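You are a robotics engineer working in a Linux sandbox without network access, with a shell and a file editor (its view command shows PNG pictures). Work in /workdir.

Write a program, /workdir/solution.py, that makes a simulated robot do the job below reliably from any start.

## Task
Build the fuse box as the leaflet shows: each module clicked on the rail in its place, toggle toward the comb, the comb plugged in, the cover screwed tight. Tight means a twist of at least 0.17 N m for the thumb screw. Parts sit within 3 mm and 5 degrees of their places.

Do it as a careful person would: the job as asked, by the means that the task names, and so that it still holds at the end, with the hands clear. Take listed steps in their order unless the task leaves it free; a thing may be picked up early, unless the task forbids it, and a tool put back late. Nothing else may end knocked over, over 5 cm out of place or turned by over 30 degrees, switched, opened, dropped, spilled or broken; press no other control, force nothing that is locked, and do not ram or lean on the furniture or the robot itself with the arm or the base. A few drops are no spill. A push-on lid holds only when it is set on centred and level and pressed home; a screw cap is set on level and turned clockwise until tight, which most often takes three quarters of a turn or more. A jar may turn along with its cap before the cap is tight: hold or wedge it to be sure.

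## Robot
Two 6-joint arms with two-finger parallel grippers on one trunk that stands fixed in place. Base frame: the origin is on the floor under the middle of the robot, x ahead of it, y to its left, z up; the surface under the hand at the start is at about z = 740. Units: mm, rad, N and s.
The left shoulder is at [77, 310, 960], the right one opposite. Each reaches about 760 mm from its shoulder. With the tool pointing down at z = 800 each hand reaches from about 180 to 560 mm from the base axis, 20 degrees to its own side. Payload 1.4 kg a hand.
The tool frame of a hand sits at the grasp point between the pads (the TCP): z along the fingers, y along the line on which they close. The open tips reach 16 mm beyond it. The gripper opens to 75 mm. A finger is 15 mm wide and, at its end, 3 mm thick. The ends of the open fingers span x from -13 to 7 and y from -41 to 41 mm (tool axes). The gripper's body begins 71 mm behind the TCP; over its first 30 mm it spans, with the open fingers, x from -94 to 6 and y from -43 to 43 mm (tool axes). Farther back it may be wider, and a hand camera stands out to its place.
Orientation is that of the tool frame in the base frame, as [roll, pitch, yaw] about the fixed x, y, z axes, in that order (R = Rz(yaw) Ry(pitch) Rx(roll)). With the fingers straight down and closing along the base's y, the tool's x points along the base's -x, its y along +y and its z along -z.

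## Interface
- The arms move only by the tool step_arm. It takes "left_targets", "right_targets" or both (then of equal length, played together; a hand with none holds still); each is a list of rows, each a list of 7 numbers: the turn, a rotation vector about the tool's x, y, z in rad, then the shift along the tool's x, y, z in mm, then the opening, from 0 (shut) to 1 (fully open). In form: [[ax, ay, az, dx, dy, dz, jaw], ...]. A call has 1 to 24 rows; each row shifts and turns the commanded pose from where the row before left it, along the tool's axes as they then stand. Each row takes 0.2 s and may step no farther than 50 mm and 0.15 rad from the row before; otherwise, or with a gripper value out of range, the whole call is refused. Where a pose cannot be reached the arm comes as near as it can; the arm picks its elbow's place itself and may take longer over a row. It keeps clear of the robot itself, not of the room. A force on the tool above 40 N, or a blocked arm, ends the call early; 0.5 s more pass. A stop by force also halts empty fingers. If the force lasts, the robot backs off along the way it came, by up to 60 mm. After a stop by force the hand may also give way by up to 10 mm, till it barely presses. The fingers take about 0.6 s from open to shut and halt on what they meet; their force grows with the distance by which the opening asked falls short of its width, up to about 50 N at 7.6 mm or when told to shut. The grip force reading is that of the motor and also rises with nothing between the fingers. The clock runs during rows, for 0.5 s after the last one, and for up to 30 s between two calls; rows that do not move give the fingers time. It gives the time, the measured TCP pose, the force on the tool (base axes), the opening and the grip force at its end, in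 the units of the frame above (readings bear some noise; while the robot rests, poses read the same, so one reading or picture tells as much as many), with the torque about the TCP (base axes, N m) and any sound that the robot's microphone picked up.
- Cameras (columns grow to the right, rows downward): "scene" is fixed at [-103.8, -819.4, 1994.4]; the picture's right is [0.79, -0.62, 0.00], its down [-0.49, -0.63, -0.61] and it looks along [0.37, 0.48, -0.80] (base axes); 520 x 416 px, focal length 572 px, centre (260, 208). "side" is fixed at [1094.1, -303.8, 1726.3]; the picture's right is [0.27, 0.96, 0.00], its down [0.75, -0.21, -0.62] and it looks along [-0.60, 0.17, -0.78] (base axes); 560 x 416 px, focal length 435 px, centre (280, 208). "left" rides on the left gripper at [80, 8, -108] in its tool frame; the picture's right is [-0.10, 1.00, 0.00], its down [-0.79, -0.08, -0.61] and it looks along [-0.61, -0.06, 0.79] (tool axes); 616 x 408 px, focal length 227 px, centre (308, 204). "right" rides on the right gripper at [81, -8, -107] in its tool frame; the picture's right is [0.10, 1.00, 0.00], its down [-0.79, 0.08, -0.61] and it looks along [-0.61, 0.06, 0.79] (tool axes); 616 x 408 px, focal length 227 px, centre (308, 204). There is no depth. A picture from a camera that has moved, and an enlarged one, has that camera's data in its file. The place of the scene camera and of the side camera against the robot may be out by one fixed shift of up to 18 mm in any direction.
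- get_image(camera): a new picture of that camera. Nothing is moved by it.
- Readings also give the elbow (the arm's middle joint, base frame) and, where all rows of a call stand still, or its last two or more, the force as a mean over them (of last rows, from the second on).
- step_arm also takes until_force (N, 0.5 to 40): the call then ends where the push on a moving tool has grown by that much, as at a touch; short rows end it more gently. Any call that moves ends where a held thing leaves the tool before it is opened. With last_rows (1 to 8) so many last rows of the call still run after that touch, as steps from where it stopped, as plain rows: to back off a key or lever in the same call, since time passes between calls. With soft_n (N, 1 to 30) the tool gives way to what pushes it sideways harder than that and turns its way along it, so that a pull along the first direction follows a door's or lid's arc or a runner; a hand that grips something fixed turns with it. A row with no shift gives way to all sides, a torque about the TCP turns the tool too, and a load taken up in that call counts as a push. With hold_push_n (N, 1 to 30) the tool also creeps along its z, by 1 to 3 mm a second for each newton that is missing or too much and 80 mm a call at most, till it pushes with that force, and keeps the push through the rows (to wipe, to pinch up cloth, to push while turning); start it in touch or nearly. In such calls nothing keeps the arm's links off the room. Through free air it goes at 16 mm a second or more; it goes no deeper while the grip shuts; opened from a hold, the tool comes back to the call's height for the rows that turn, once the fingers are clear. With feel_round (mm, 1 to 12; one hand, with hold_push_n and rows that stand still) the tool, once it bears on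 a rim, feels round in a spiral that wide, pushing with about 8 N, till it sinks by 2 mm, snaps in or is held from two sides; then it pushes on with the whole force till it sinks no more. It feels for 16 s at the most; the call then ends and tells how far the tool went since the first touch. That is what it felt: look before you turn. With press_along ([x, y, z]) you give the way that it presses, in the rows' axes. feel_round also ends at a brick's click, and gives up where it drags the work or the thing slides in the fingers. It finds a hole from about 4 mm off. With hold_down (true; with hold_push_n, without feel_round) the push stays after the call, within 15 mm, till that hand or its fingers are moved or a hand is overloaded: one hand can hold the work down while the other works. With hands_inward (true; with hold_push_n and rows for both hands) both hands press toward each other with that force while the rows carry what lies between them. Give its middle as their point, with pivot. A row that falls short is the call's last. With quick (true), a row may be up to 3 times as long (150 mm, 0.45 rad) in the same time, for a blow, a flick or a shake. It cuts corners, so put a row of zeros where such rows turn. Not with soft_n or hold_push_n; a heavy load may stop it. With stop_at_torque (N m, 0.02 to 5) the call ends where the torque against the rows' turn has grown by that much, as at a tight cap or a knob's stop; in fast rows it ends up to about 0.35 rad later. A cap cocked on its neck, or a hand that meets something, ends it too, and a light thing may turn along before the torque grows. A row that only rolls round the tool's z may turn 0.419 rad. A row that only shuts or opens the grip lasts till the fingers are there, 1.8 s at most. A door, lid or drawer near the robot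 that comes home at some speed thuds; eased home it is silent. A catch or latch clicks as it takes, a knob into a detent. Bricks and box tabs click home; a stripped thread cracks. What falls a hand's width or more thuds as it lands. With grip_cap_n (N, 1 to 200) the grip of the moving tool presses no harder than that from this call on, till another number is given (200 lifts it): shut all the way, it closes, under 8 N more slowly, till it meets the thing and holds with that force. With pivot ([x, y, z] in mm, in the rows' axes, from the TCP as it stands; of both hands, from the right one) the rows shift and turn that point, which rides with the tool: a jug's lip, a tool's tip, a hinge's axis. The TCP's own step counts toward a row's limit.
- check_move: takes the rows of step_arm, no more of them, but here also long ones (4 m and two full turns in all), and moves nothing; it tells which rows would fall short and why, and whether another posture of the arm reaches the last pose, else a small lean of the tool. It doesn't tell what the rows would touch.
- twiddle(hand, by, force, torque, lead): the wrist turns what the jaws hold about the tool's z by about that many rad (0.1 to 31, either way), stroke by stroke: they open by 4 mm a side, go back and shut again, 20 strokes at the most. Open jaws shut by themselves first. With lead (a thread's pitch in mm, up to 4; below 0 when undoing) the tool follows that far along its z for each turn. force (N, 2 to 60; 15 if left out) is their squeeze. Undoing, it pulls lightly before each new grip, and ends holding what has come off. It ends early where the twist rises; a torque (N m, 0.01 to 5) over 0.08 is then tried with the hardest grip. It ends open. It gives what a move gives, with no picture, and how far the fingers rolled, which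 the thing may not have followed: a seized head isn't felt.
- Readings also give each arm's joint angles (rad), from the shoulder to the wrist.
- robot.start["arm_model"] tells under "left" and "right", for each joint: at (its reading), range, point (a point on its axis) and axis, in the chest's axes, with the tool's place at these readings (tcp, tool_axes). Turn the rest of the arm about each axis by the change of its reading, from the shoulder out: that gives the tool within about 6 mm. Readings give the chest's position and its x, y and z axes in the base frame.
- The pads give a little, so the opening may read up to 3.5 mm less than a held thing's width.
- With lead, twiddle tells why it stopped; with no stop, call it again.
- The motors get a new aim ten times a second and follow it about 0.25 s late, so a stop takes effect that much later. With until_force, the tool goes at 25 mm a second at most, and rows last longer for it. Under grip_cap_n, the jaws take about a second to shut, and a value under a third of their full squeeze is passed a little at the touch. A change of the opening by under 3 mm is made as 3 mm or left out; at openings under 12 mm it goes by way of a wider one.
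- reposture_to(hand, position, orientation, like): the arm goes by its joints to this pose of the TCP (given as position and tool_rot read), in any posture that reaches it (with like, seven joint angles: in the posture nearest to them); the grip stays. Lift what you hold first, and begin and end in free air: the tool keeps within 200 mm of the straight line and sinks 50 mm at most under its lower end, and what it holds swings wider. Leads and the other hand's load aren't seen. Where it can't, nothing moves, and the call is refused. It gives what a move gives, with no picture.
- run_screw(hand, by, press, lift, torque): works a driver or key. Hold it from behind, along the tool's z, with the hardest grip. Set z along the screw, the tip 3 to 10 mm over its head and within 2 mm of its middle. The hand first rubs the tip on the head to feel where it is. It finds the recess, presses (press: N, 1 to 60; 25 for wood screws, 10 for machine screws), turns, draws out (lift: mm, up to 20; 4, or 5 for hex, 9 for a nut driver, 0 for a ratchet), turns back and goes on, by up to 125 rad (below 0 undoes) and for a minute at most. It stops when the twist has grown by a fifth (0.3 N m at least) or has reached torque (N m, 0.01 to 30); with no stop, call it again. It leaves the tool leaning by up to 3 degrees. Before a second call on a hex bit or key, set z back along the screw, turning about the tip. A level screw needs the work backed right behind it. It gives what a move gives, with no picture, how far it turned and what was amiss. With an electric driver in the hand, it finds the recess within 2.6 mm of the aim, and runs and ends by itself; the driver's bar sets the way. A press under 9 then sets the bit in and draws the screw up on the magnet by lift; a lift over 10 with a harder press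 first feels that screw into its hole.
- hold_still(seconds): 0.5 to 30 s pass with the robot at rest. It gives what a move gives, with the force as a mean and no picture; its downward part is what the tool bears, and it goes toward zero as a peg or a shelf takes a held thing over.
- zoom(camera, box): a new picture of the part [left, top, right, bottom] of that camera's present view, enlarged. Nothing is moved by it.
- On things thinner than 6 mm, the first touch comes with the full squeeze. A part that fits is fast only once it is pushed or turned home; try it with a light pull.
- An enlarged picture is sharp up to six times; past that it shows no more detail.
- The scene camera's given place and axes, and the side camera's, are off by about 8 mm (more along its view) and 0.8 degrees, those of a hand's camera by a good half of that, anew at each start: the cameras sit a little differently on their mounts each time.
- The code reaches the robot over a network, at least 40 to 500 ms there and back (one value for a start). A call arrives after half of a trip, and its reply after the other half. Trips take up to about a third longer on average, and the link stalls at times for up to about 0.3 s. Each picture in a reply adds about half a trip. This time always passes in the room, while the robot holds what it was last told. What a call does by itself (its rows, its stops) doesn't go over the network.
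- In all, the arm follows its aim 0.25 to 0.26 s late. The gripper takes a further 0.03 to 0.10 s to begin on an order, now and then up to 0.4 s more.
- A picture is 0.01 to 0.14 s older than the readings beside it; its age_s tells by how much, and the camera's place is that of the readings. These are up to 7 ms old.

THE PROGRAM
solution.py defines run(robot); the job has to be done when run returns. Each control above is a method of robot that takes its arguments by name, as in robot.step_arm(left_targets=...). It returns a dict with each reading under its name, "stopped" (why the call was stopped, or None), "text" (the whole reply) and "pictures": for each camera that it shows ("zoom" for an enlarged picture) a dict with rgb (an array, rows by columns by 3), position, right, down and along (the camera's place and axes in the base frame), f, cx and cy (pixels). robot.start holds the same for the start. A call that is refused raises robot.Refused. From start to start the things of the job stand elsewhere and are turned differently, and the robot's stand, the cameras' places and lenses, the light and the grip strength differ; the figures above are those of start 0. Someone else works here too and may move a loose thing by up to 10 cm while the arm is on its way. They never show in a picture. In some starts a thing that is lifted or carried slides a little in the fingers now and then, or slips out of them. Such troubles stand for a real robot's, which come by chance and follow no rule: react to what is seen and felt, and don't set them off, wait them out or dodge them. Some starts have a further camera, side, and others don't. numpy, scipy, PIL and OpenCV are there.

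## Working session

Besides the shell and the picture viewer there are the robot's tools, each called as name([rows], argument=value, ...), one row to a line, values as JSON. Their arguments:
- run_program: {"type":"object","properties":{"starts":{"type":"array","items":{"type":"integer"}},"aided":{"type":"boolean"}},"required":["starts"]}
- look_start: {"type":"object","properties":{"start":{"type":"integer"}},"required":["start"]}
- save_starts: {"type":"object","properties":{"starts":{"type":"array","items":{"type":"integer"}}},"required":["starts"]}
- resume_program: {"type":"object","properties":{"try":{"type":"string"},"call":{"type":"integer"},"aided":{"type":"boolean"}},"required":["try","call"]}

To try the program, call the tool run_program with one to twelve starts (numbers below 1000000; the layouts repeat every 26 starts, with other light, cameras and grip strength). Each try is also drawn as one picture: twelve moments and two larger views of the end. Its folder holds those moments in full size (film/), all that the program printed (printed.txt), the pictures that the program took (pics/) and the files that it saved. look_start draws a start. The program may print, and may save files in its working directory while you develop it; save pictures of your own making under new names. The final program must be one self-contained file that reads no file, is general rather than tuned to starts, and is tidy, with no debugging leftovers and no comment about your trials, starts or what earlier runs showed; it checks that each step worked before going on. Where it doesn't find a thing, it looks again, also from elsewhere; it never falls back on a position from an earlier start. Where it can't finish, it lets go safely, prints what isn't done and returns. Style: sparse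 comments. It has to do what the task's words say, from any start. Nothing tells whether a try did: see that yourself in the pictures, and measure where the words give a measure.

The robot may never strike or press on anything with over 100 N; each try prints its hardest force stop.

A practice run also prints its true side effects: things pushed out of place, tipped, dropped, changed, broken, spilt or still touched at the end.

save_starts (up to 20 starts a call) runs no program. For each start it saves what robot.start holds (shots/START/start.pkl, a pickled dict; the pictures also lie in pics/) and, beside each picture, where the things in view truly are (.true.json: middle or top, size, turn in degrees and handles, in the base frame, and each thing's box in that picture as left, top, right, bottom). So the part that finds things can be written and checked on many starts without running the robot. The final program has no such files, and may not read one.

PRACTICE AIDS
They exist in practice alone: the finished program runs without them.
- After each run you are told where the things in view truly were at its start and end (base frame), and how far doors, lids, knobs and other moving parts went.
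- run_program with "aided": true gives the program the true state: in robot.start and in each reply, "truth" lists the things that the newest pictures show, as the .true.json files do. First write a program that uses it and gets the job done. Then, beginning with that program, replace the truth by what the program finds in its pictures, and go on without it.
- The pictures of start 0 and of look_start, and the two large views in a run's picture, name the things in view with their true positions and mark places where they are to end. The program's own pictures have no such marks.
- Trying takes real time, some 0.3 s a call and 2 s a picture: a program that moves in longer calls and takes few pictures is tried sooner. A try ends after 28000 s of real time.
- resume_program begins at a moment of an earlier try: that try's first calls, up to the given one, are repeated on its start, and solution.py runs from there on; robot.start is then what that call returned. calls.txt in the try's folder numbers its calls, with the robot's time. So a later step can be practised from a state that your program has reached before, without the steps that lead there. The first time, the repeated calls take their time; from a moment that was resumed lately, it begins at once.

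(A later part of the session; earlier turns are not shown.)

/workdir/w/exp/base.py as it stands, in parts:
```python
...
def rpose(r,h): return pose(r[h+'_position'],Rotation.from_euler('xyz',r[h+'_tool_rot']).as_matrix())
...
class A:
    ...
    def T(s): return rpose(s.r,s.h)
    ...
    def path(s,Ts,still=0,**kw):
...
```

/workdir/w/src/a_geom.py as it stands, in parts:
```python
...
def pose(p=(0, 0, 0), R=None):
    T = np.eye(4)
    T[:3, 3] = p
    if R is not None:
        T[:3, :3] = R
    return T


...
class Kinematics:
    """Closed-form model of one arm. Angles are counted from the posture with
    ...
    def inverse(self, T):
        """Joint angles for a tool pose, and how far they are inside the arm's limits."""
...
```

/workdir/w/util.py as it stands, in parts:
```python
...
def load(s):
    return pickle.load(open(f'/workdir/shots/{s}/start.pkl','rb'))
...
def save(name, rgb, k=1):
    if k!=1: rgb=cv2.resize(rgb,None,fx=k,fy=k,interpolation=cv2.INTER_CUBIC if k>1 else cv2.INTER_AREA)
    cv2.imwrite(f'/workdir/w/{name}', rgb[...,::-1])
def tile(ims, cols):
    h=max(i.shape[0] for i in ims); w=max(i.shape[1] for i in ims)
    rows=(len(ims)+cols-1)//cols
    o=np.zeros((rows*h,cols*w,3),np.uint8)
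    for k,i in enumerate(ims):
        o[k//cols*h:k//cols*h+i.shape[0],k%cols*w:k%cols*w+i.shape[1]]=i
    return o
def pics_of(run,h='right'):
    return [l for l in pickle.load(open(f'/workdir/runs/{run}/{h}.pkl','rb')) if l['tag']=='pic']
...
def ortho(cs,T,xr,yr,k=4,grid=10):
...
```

run_program(starts=[2,7], aided=true)

```text
start 2: the program ran to its end; ended at 290 s after 161 calls; force stops 0; side effects: none; picture: runs/007_start2/film.png
truly, at the start (base frame, mm): fuse box middle [620.0, -70.0, 785.0], turned -90.0 degrees; neutral bar middle [689.0, 144.0, 754.0], turned 166.0 degrees; earth bar middle [539.0, 178.0, 754.0], turned 91.0 degrees; busbar comb middle [417.0, -130.0, 749.0], turned -18.0 degrees; fuse box cover middle [514.0, -485.0, 788.0], turned -82.0 degrees; earth leakage module middle [635.0, 288.0, 770.0], turned -58.0 degrees; rail breaker middle [416.0, 265.0, 792.0], turned -85.0 degrees; rail breaker middle [403.0, 409.0, 792.0], turned -85.0 degrees; rail breaker middle [528.0, 323.0, 792.0], turned -85.0 degrees; rail breaker middle [532.0, 275.0, 792.0], turned -85.0 degrees; rail breaker middle [407.0, 361.0, 792.0], turned -85.0 degrees; rail breaker middle [411.0, 313.0, 792.0], turned -85.0 degrees; thumb screw middle [468.0, -260.0, 767.0], turned 63.0 degrees; thumb screw middle [565.0, -274.0, 767.0], turned 148.0 degrees; cover board middle [543.0, -384.0, 754.0], turned -88.0 degrees; breaker board middle [504.0, 345.0, 749.0], turned -85.0 degrees
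truly, at the end (base frame, mm): fuse box middle [613.0, -71.0, 785.0], turned -90.0 degrees; neutral bar middle [689.0, 144.0, 754.0], turned 166.0 degrees; earth bar middle [539.0, 178.0, 754.0], turned 91.0 degrees; busbar comb middle [417.0, -130.0, 749.0], turned -18.0 degrees; fuse box cover middle [514.0, -485.0, 788.0], turned -82.0 degrees; earth leakage module middle [635.0, 288.0, 770.0], turned -58.0 degrees; rail breaker middle [416.0, 265.0, 792.0], turned -85.0 degrees; rail breaker middle [403.0, 409.0, 792.0], turned -85.0 degrees; rail breaker middle [528.0, 323.0, 792.0], turned -85.0 degrees; rail breaker middle [532.0, 275.0, 792.0], turned -85.0 degrees; rail breaker middle [407.0, 361.0, 792.0], turned -85.0 degrees; rail breaker middle [411.0, 313.0, 792.0], turned -85.0 degrees; thumb screw middle [468.0, -260.0, 767.0], turned 63.0 degrees; thumb screw middle [565.0, -274.0, 767.0], turned 148.0 degrees; breaker board middle [504.0, 345.0, 749.0], turned -85.0 degrees; cover board middle [543.0, -384.0, 754.0], turned -88.0 degrees
0 (array([ 0.521,  0.189,  0.028, -0.758, -0.282, -0.441]), np.float64(0.723093878867709))
0 (array([ 0.521,  0.189,  0.028, -0.758, -0.282, -0.441]), np.float64(0.723093878867709))
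1 (array([ 0.681,  0.182,  0.128, -0.805, -0.361,  0.99 ]), np.float64(0.7703354557297988))
1 (array([ 0.681,  0.182,  0.128, -0.805, -0.361,  0.99 ]), np.float64(0.7703354557297988))
[539.6, -107.5, 801.6]
3.4
[535.5, -107.4, 800.6] [10.4, 4.5, 6.7] None
[534.2, -106.8, 801.0] [11.2, 4.7, 5.5] None
[532.7, -106.6, 801.3] [12.7, 4.7, 4.9] None
[528.6, -106.9, 801.5] [12.5, 4.6, 4.2] None

start 7: the program ran to its end; ended at 136 s after 107 calls; force stops 0; side effects: none; picture: runs/007_start7/film.png
truly, at the start (base frame, mm): fuse box middle [608.0, -66.0, 785.0], turned -92.0 degrees; neutral bar middle [668.0, 377.0, 763.0], turned 167.0 degrees; earth bar middle [650.0, 126.0, 754.0], turned -158.0 degrees; busbar comb middle [621.0, -329.0, 766.0], turned -6.0 degrees; fuse box cover middle [507.0, -445.0, 788.0], turned 172.0 degrees; earth leakage module middle [666.0, 483.0, 764.0], turned 88.0 degrees; rail breaker middle [420.0, 270.0, 792.0], turned -89.0 degrees; rail breaker middle [417.0, 414.0, 792.0], turned -89.0 degrees; rail breaker middle [536.0, 321.0, 792.0], turned -89.0 degrees; rail breaker middle [537.0, 273.0, 792.0], turned -89.0 degrees; rail breaker middle [418.0, 366.0, 792.0], turned -89.0 degrees; rail breaker middle [419.0, 318.0, 792.0], turned -89.0 degrees; thumb screw middle [410.0, -116.0, 755.0], turned 163.0 degrees; thumb screw middle [532.0, -276.0, 767.0], turned 175.0 degrees; breaker board middle [513.0, 344.0, 749.0], turned -89.0 degrees; cover board middle [543.0, -416.0, 754.0], turned -96.0 degrees
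truly, at the end (base frame, mm): fuse box middle [608.0, -66.0, 785.0], turned -92.0 degrees; neutral bar middle [668.0, 377.0, 763.0], turned 167.0 degrees; earth bar middle [650.0, 126.0, 754.0], turned -158.0 degrees; busbar comb middle [621.0, -329.0, 766.0], turned -6.0 degrees; fuse box cover middle [507.0, -445.0, 788.0], turned 172.0 degrees; earth leakage module middle [666.0, 483.0, 764.0], turned 88.0 degrees; rail breaker middle [421.0, 224.0, 758.0], turned 91.0 degrees; rail breaker middle [419.0, 388.0, 774.0], turned -89.0 degrees; rail breaker middle [535.0, 357.0, 767.0], turned -93.0 degrees; rail breaker middle [536.0, 299.0, 776.0], turned -89.0 degrees; rail breaker middle [419.0, 340.0, 774.0], turned -89.0 degrees; rail breaker middle [420.0, 291.0, 774.0], turned -89.0 degrees; thumb screw middle [410.0, -116.0, 755.0], turned 163.0 degrees; thumb screw middle [532.0, -276.0, 767.0], turned 175.0 degrees; breaker board middle [513.0, 344.0, 749.0], turned -89.0 degrees; fuse box leaflet middle [851.0, -6.0, 873.0], turned -90.0 degrees
```

```bash
cd /workdir/w; python3 - <<'E'
import sys; sys.path.insert(0,'/workdir/w/exp')
from base import *
from util import *
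L=pics_of('007_start2')
G=[l for l in L if 'g' in l]
save('a.png',tile([G[i]['pic']['rgb'] for i in (0,1,2,3,6,7,8,9)],4))
W=[l for l in L if 'w' in l]
save('b.png',tile([l['pic']['rgb'] for l in W],2))
E
```

```text
(no output)
```

View /workdir/w/a.png

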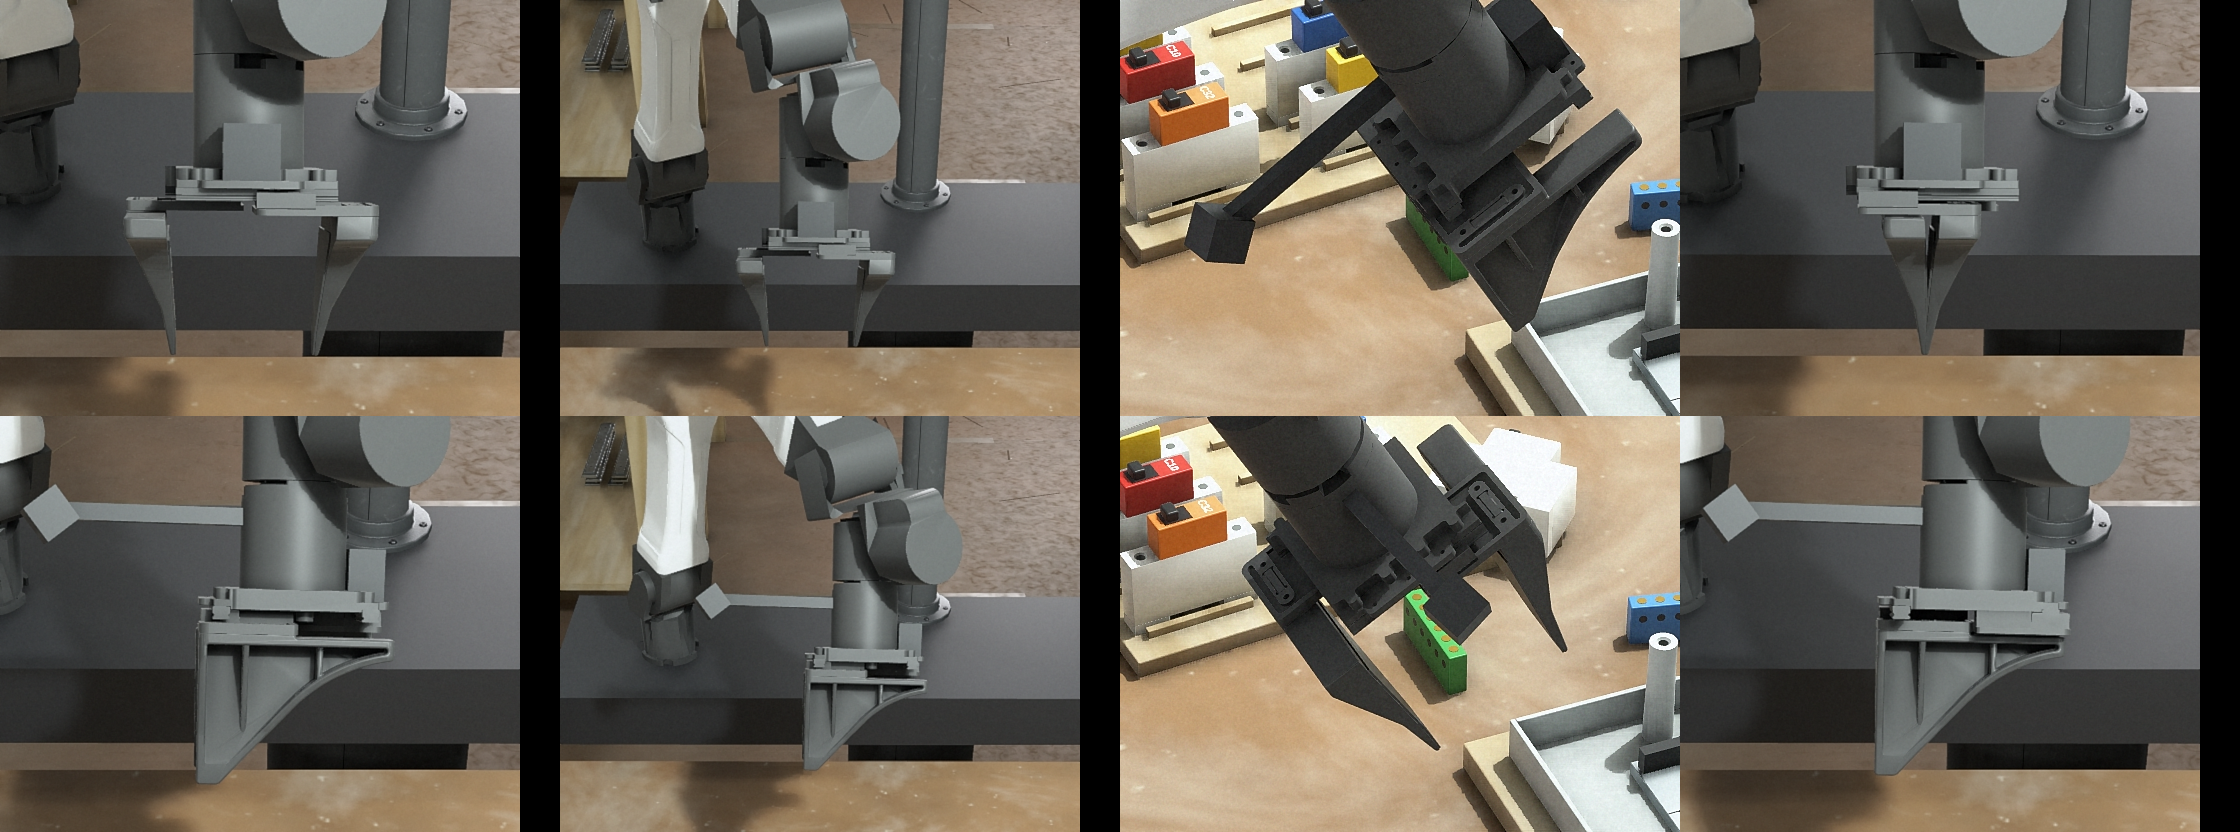

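View /workdir/w/b.png

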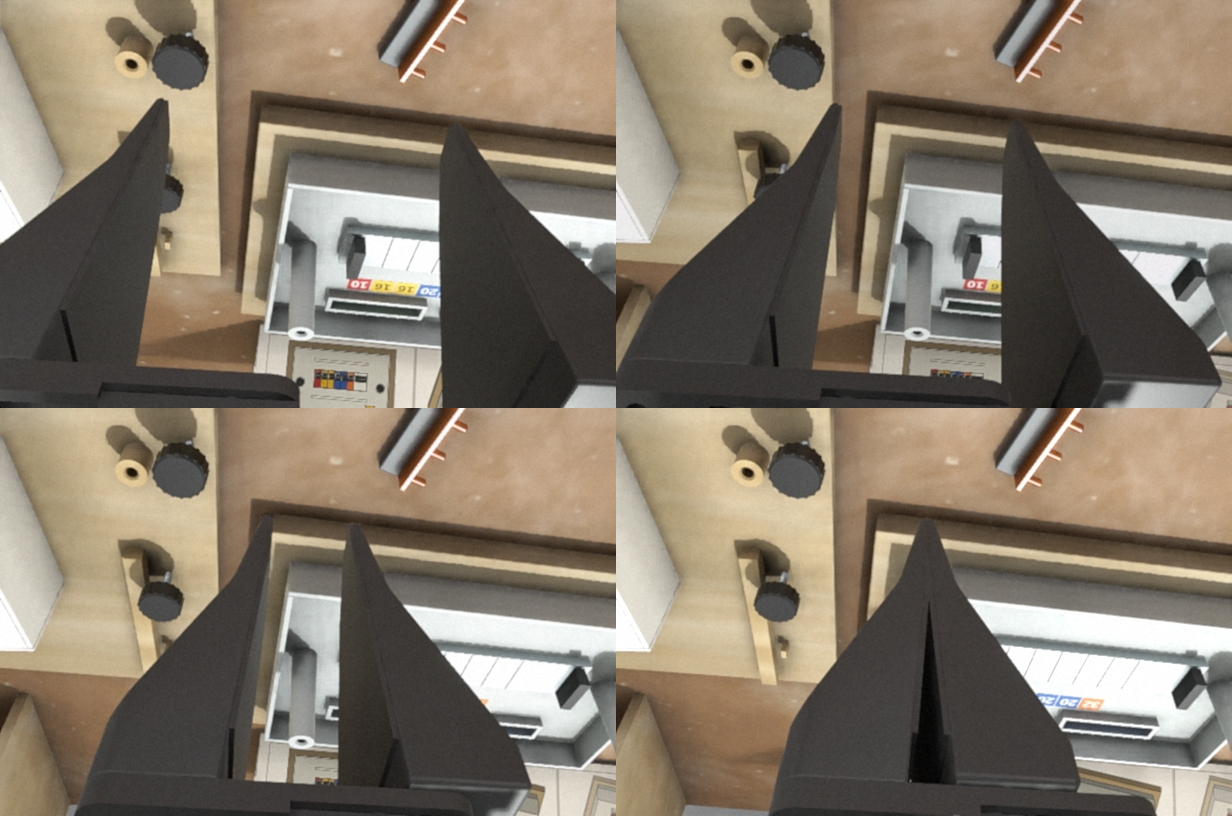

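```bash
cd /workdir/w; python3 - <<'E'
import sys; sys.path.insert(0,'/workdir/w/exp')
from base import *
from util import *
L=pics_of('007_start2')
G=[l for l in L if 'g' in l]
T0=rpose(G[0]['r'],'right')@pose(R=np.column_stack([Y,-Z,-X]));T1=rpose(G[9]['r'],'right')@pose(R=np.column_stack([-X,-Z,-Y]))
a=ortho([G[1]['pic'],G[0]['pic']],T0,(-90,90),(-40,260),k=3.5);b=ortho([G[10]['pic'],G[9]['pic']],T1,(-120,140),(-40,260),k=3.5)
save('a.png',np.hstack([a,b]))
ims=[]
for run,names in (('007_start2',['earth leakage module','busbar comb','rail breaker']),('007_start7',['busbar comb']),('006_start25',['earth leakage module','thumb screw'])):
  for h in ('left','right'):
    for l in pics_of(run,h):
        if l.get('thing',{}).get('name') in names and l['cam']==h: ims.append(l['pic']['rgb'])
save('b.png',tile(ims,4),0.8)
E
```

```text
(no output)
```

View /workdir/w/a.png

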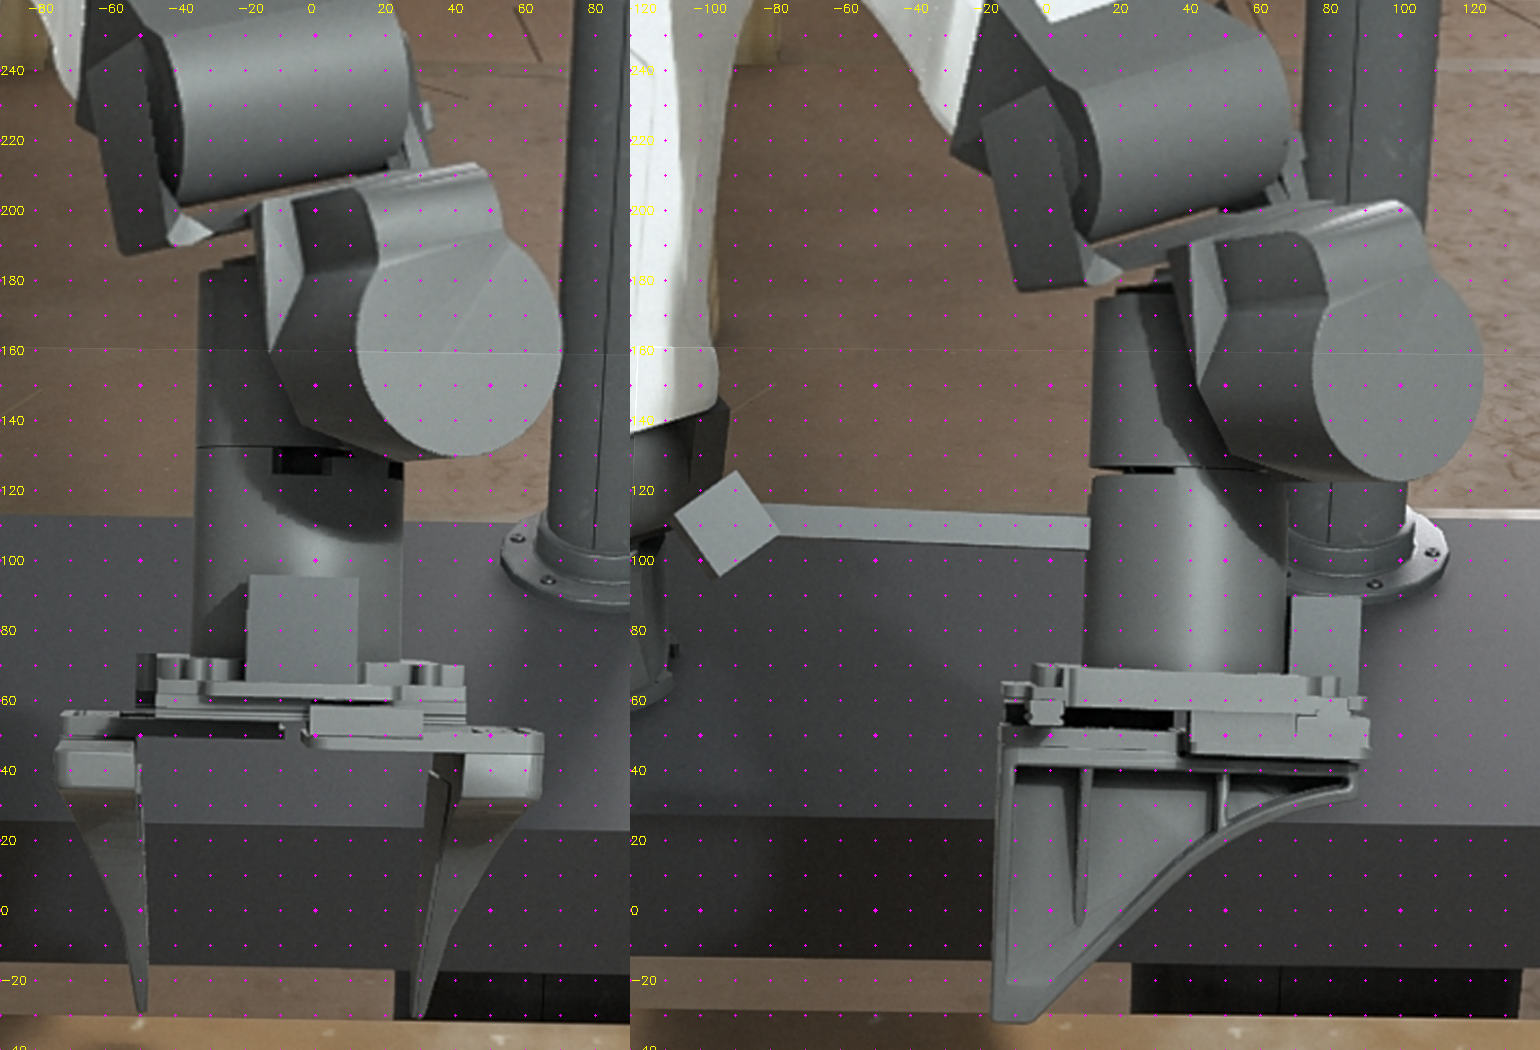

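View /workdir/w/b.png

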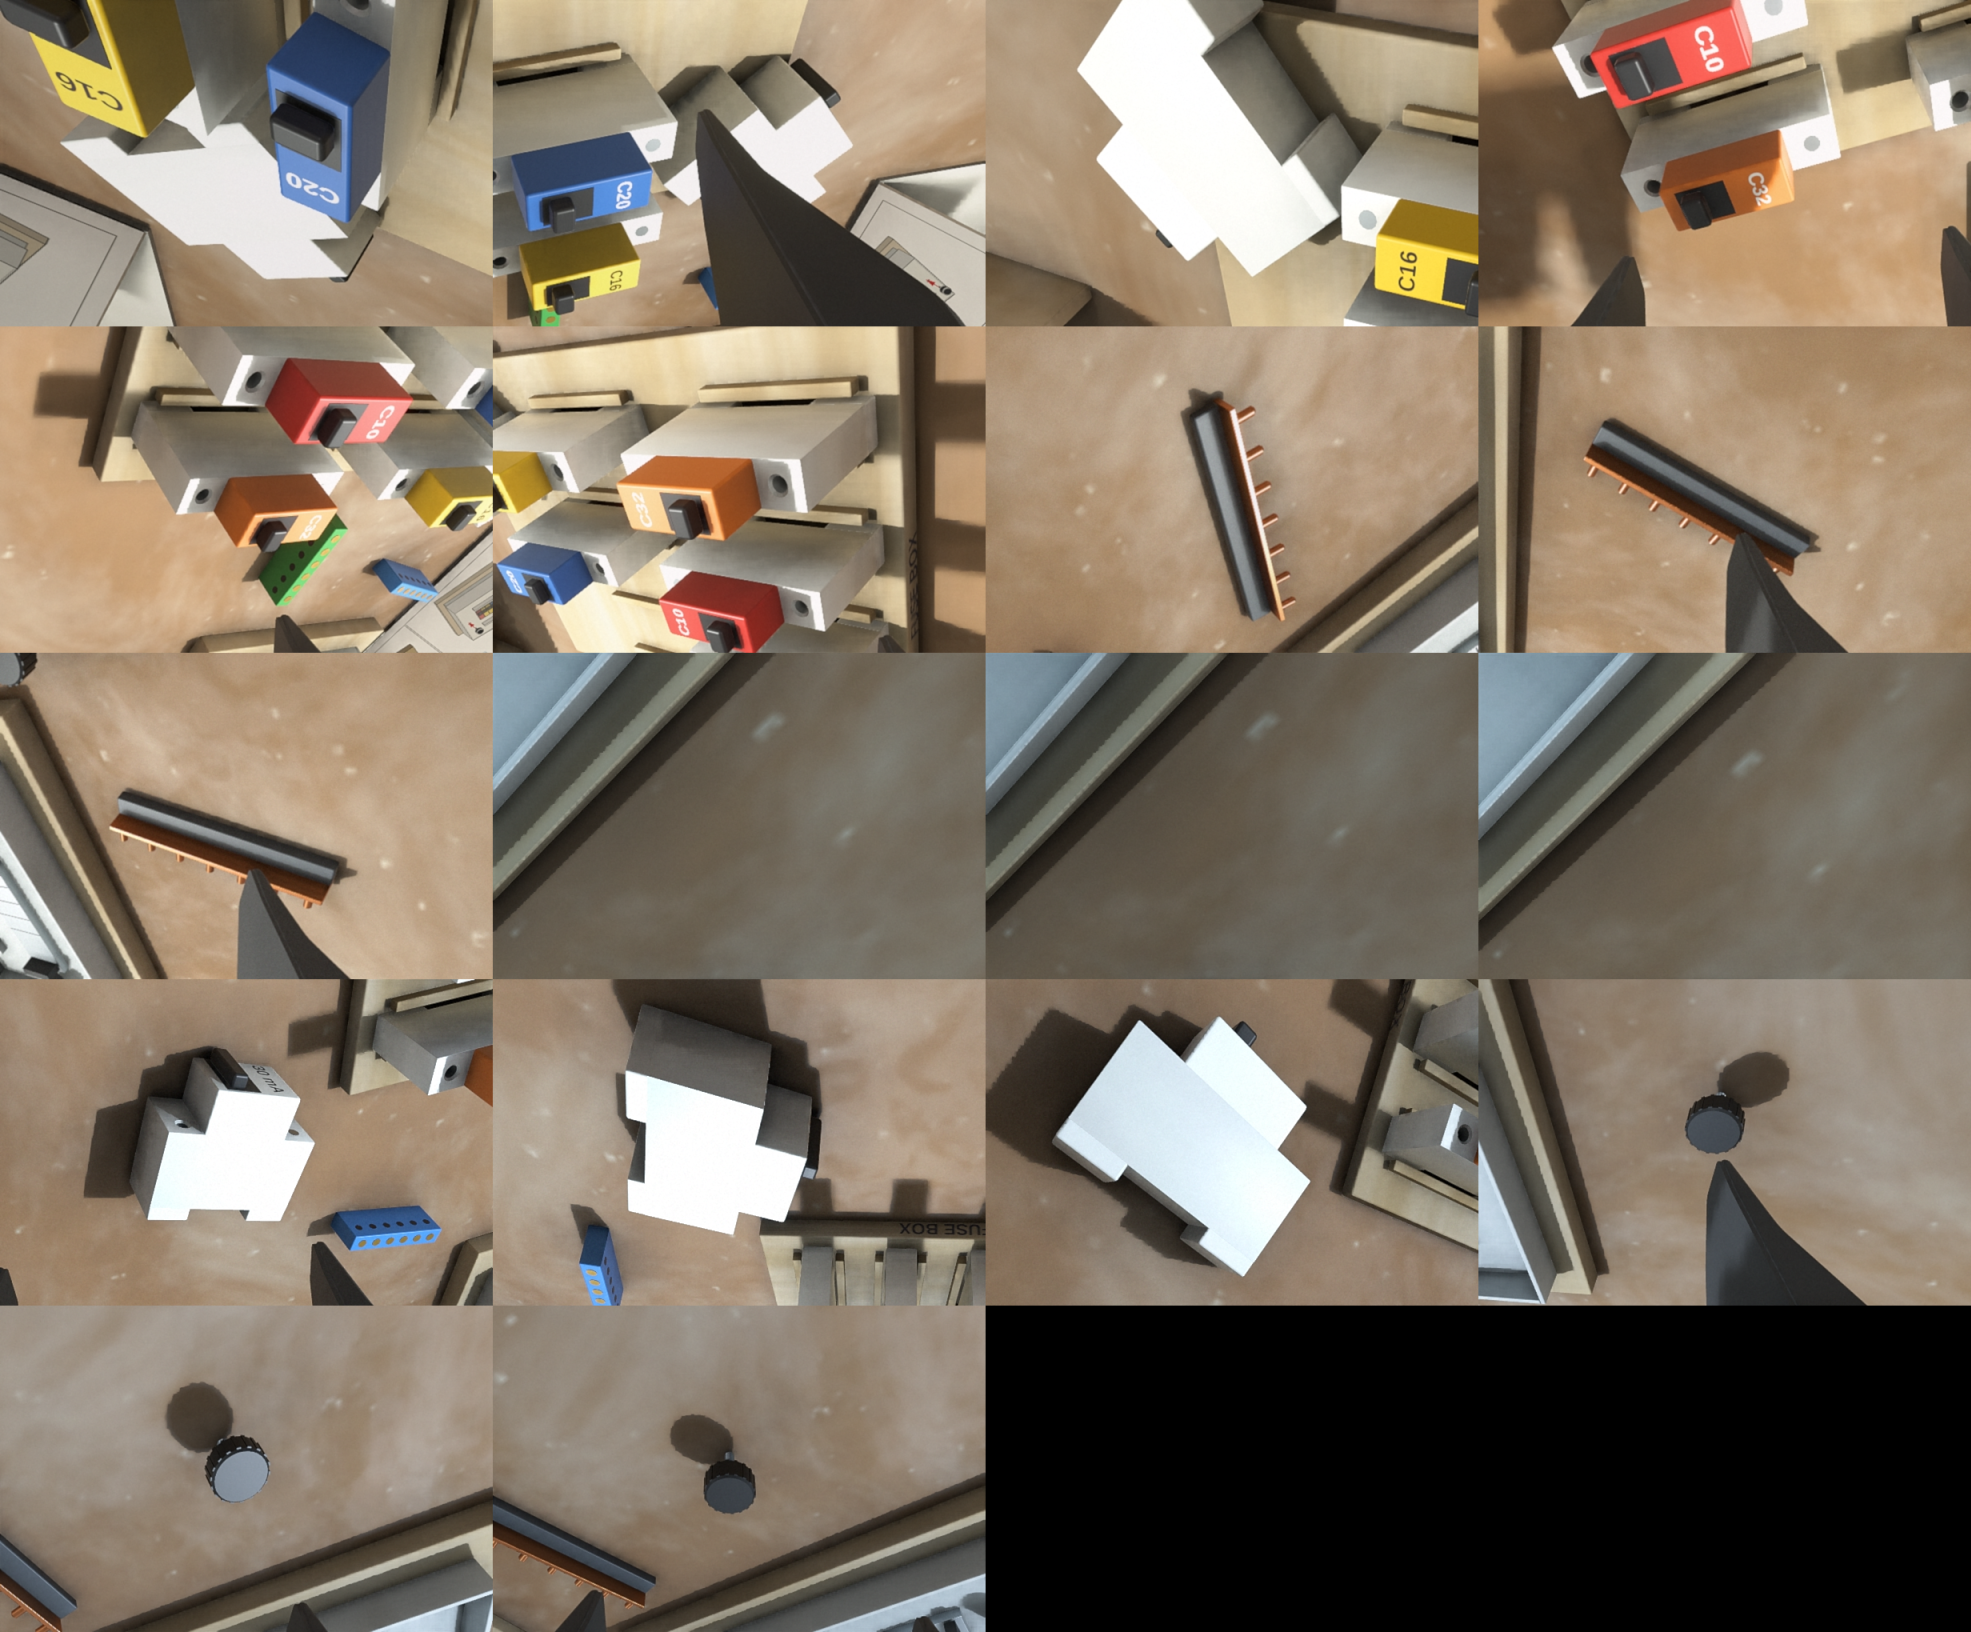

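```bash
cd /workdir/w; python3 - <<'E'
import sys; sys.path.insert(0,'/workdir/w/exp')
from base import *
from util import *
L=pickle.load(open('../runs/007_start2/right.pkl','rb'))
s=load(2);k=Kinematics(s['arm_model']['right'],np.array(s['chest position']))
for l in [l for l in L if l['tag']=='path'][-11:]:
    r=l['r'];T=rpose(r,'right');q=k.inverse(T)[0];qc=k.inverse(l['cmd'])[0]
    print(np.round((qc-q)*1000),l['cmd'][:3,3],T[:3,3],r['right_ft_force'],r['right_moment'],r['right_finger_force'],r['stopped'], [x for x in r['text'].split('\n') if not x.startswith(('left','right','chest','t:'))])
ims=[]
for run,names in (('007_start2',['fuse box cover','earth bar','neutral bar','thumb screw']),('007_start7',['busbar comb','fuse box cover']),('006_start25',['thumb screw'])):
    for l in pics_of(run):
        if l.get('thing',{}).get('name') in names and (l['cam']=='scene' or l['thing']['name']=='fuse box cover' and run[-1]=='2'): ims.append(l['pic']['rgb'])
save('b.png',tile(ims,4),0.8)
E
```

```text
[  5.  10.  16.  -6. -13. -13.] [ 535.027 -110.032  899.978] [ 537.8 -109.2  908.7] [-5.6, -4.4, -1.7] [0.1, -0.01, 0.09] 0.1 None []
[  6.  11.  12.  -6. -15.  -9.] [ 535.027 -110.032  899.978] [ 537.2 -109.7  908.2] [-14.5, -8.2, -4.9] [0.1, -0.07, 0.08] 0.1 None []
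[  3.  20.  28. -31. -13.  -7.] [ 535. -110.  800.] [ 538.6 -107.9  816.2] [2.2, 0.2, 2.6] [-0.02, 0.1, 0.11] 0.1 None []
[  4.  25.  28. -32. -13.  -7.] [ 535. -110.  783.] [ 539.6 -107.5  801.6] [1.4, -0.4, 3.3] [0.04, 0.15, 0.07] 0.1 None []
[  2.  26.  21. -38. -12.   2.] [ 535. -110.  783.] [ 536.2 -108.1  800.1] [0.3, -0.3, 5.4] [0.23, 0.35, -0.04] 55.1 None []
[  6.   8.  55. -34.  -5.  -3.] [ 525. -110.  783.] [ 535.5 -107.4  800.6] [10.4, 4.5, 6.7] [0.07, 0.5, -0.04] 55.2 None []
[ 9.  5. 57. -2.  7. -6.] [ 515. -110.  783.] [ 534.2 -106.8  801. ] [11.2, 4.7, 5.5] [0.0, 0.46, -0.09] 54.8 None []
[ 13.   3.  56.  32.  20. -11.] [ 505. -110.  783.] [ 532.7 -106.6  801.3] [12.7, 4.7, 4.9] [-0.09, 0.47, -0.1] 54.5 None []
[ 18.   3.  53.  56.  25. -18.] [ 495. -110.  783.] [ 528.6 -106.9  801.5] [12.5, 4.6, 4.2] [-0.07, 0.29, -0.11] 55.1 None []
[ 12.   3.  24.  33.  17. -16.] [ 495. -110.  783.] [ 513.9 -110.1  792.5] [5.0, 0.8, 0.4] [0.07, -0.08, 0.03] 0.5 None []
[  9. -23.  -7.  34.  10. -15.] [ 495. -110.  863.] [ 501.3 -113.8  851.8] [-0.5, -1.3, -2.4] [0.01, -0.12, 0.05] 0.1 None []
```

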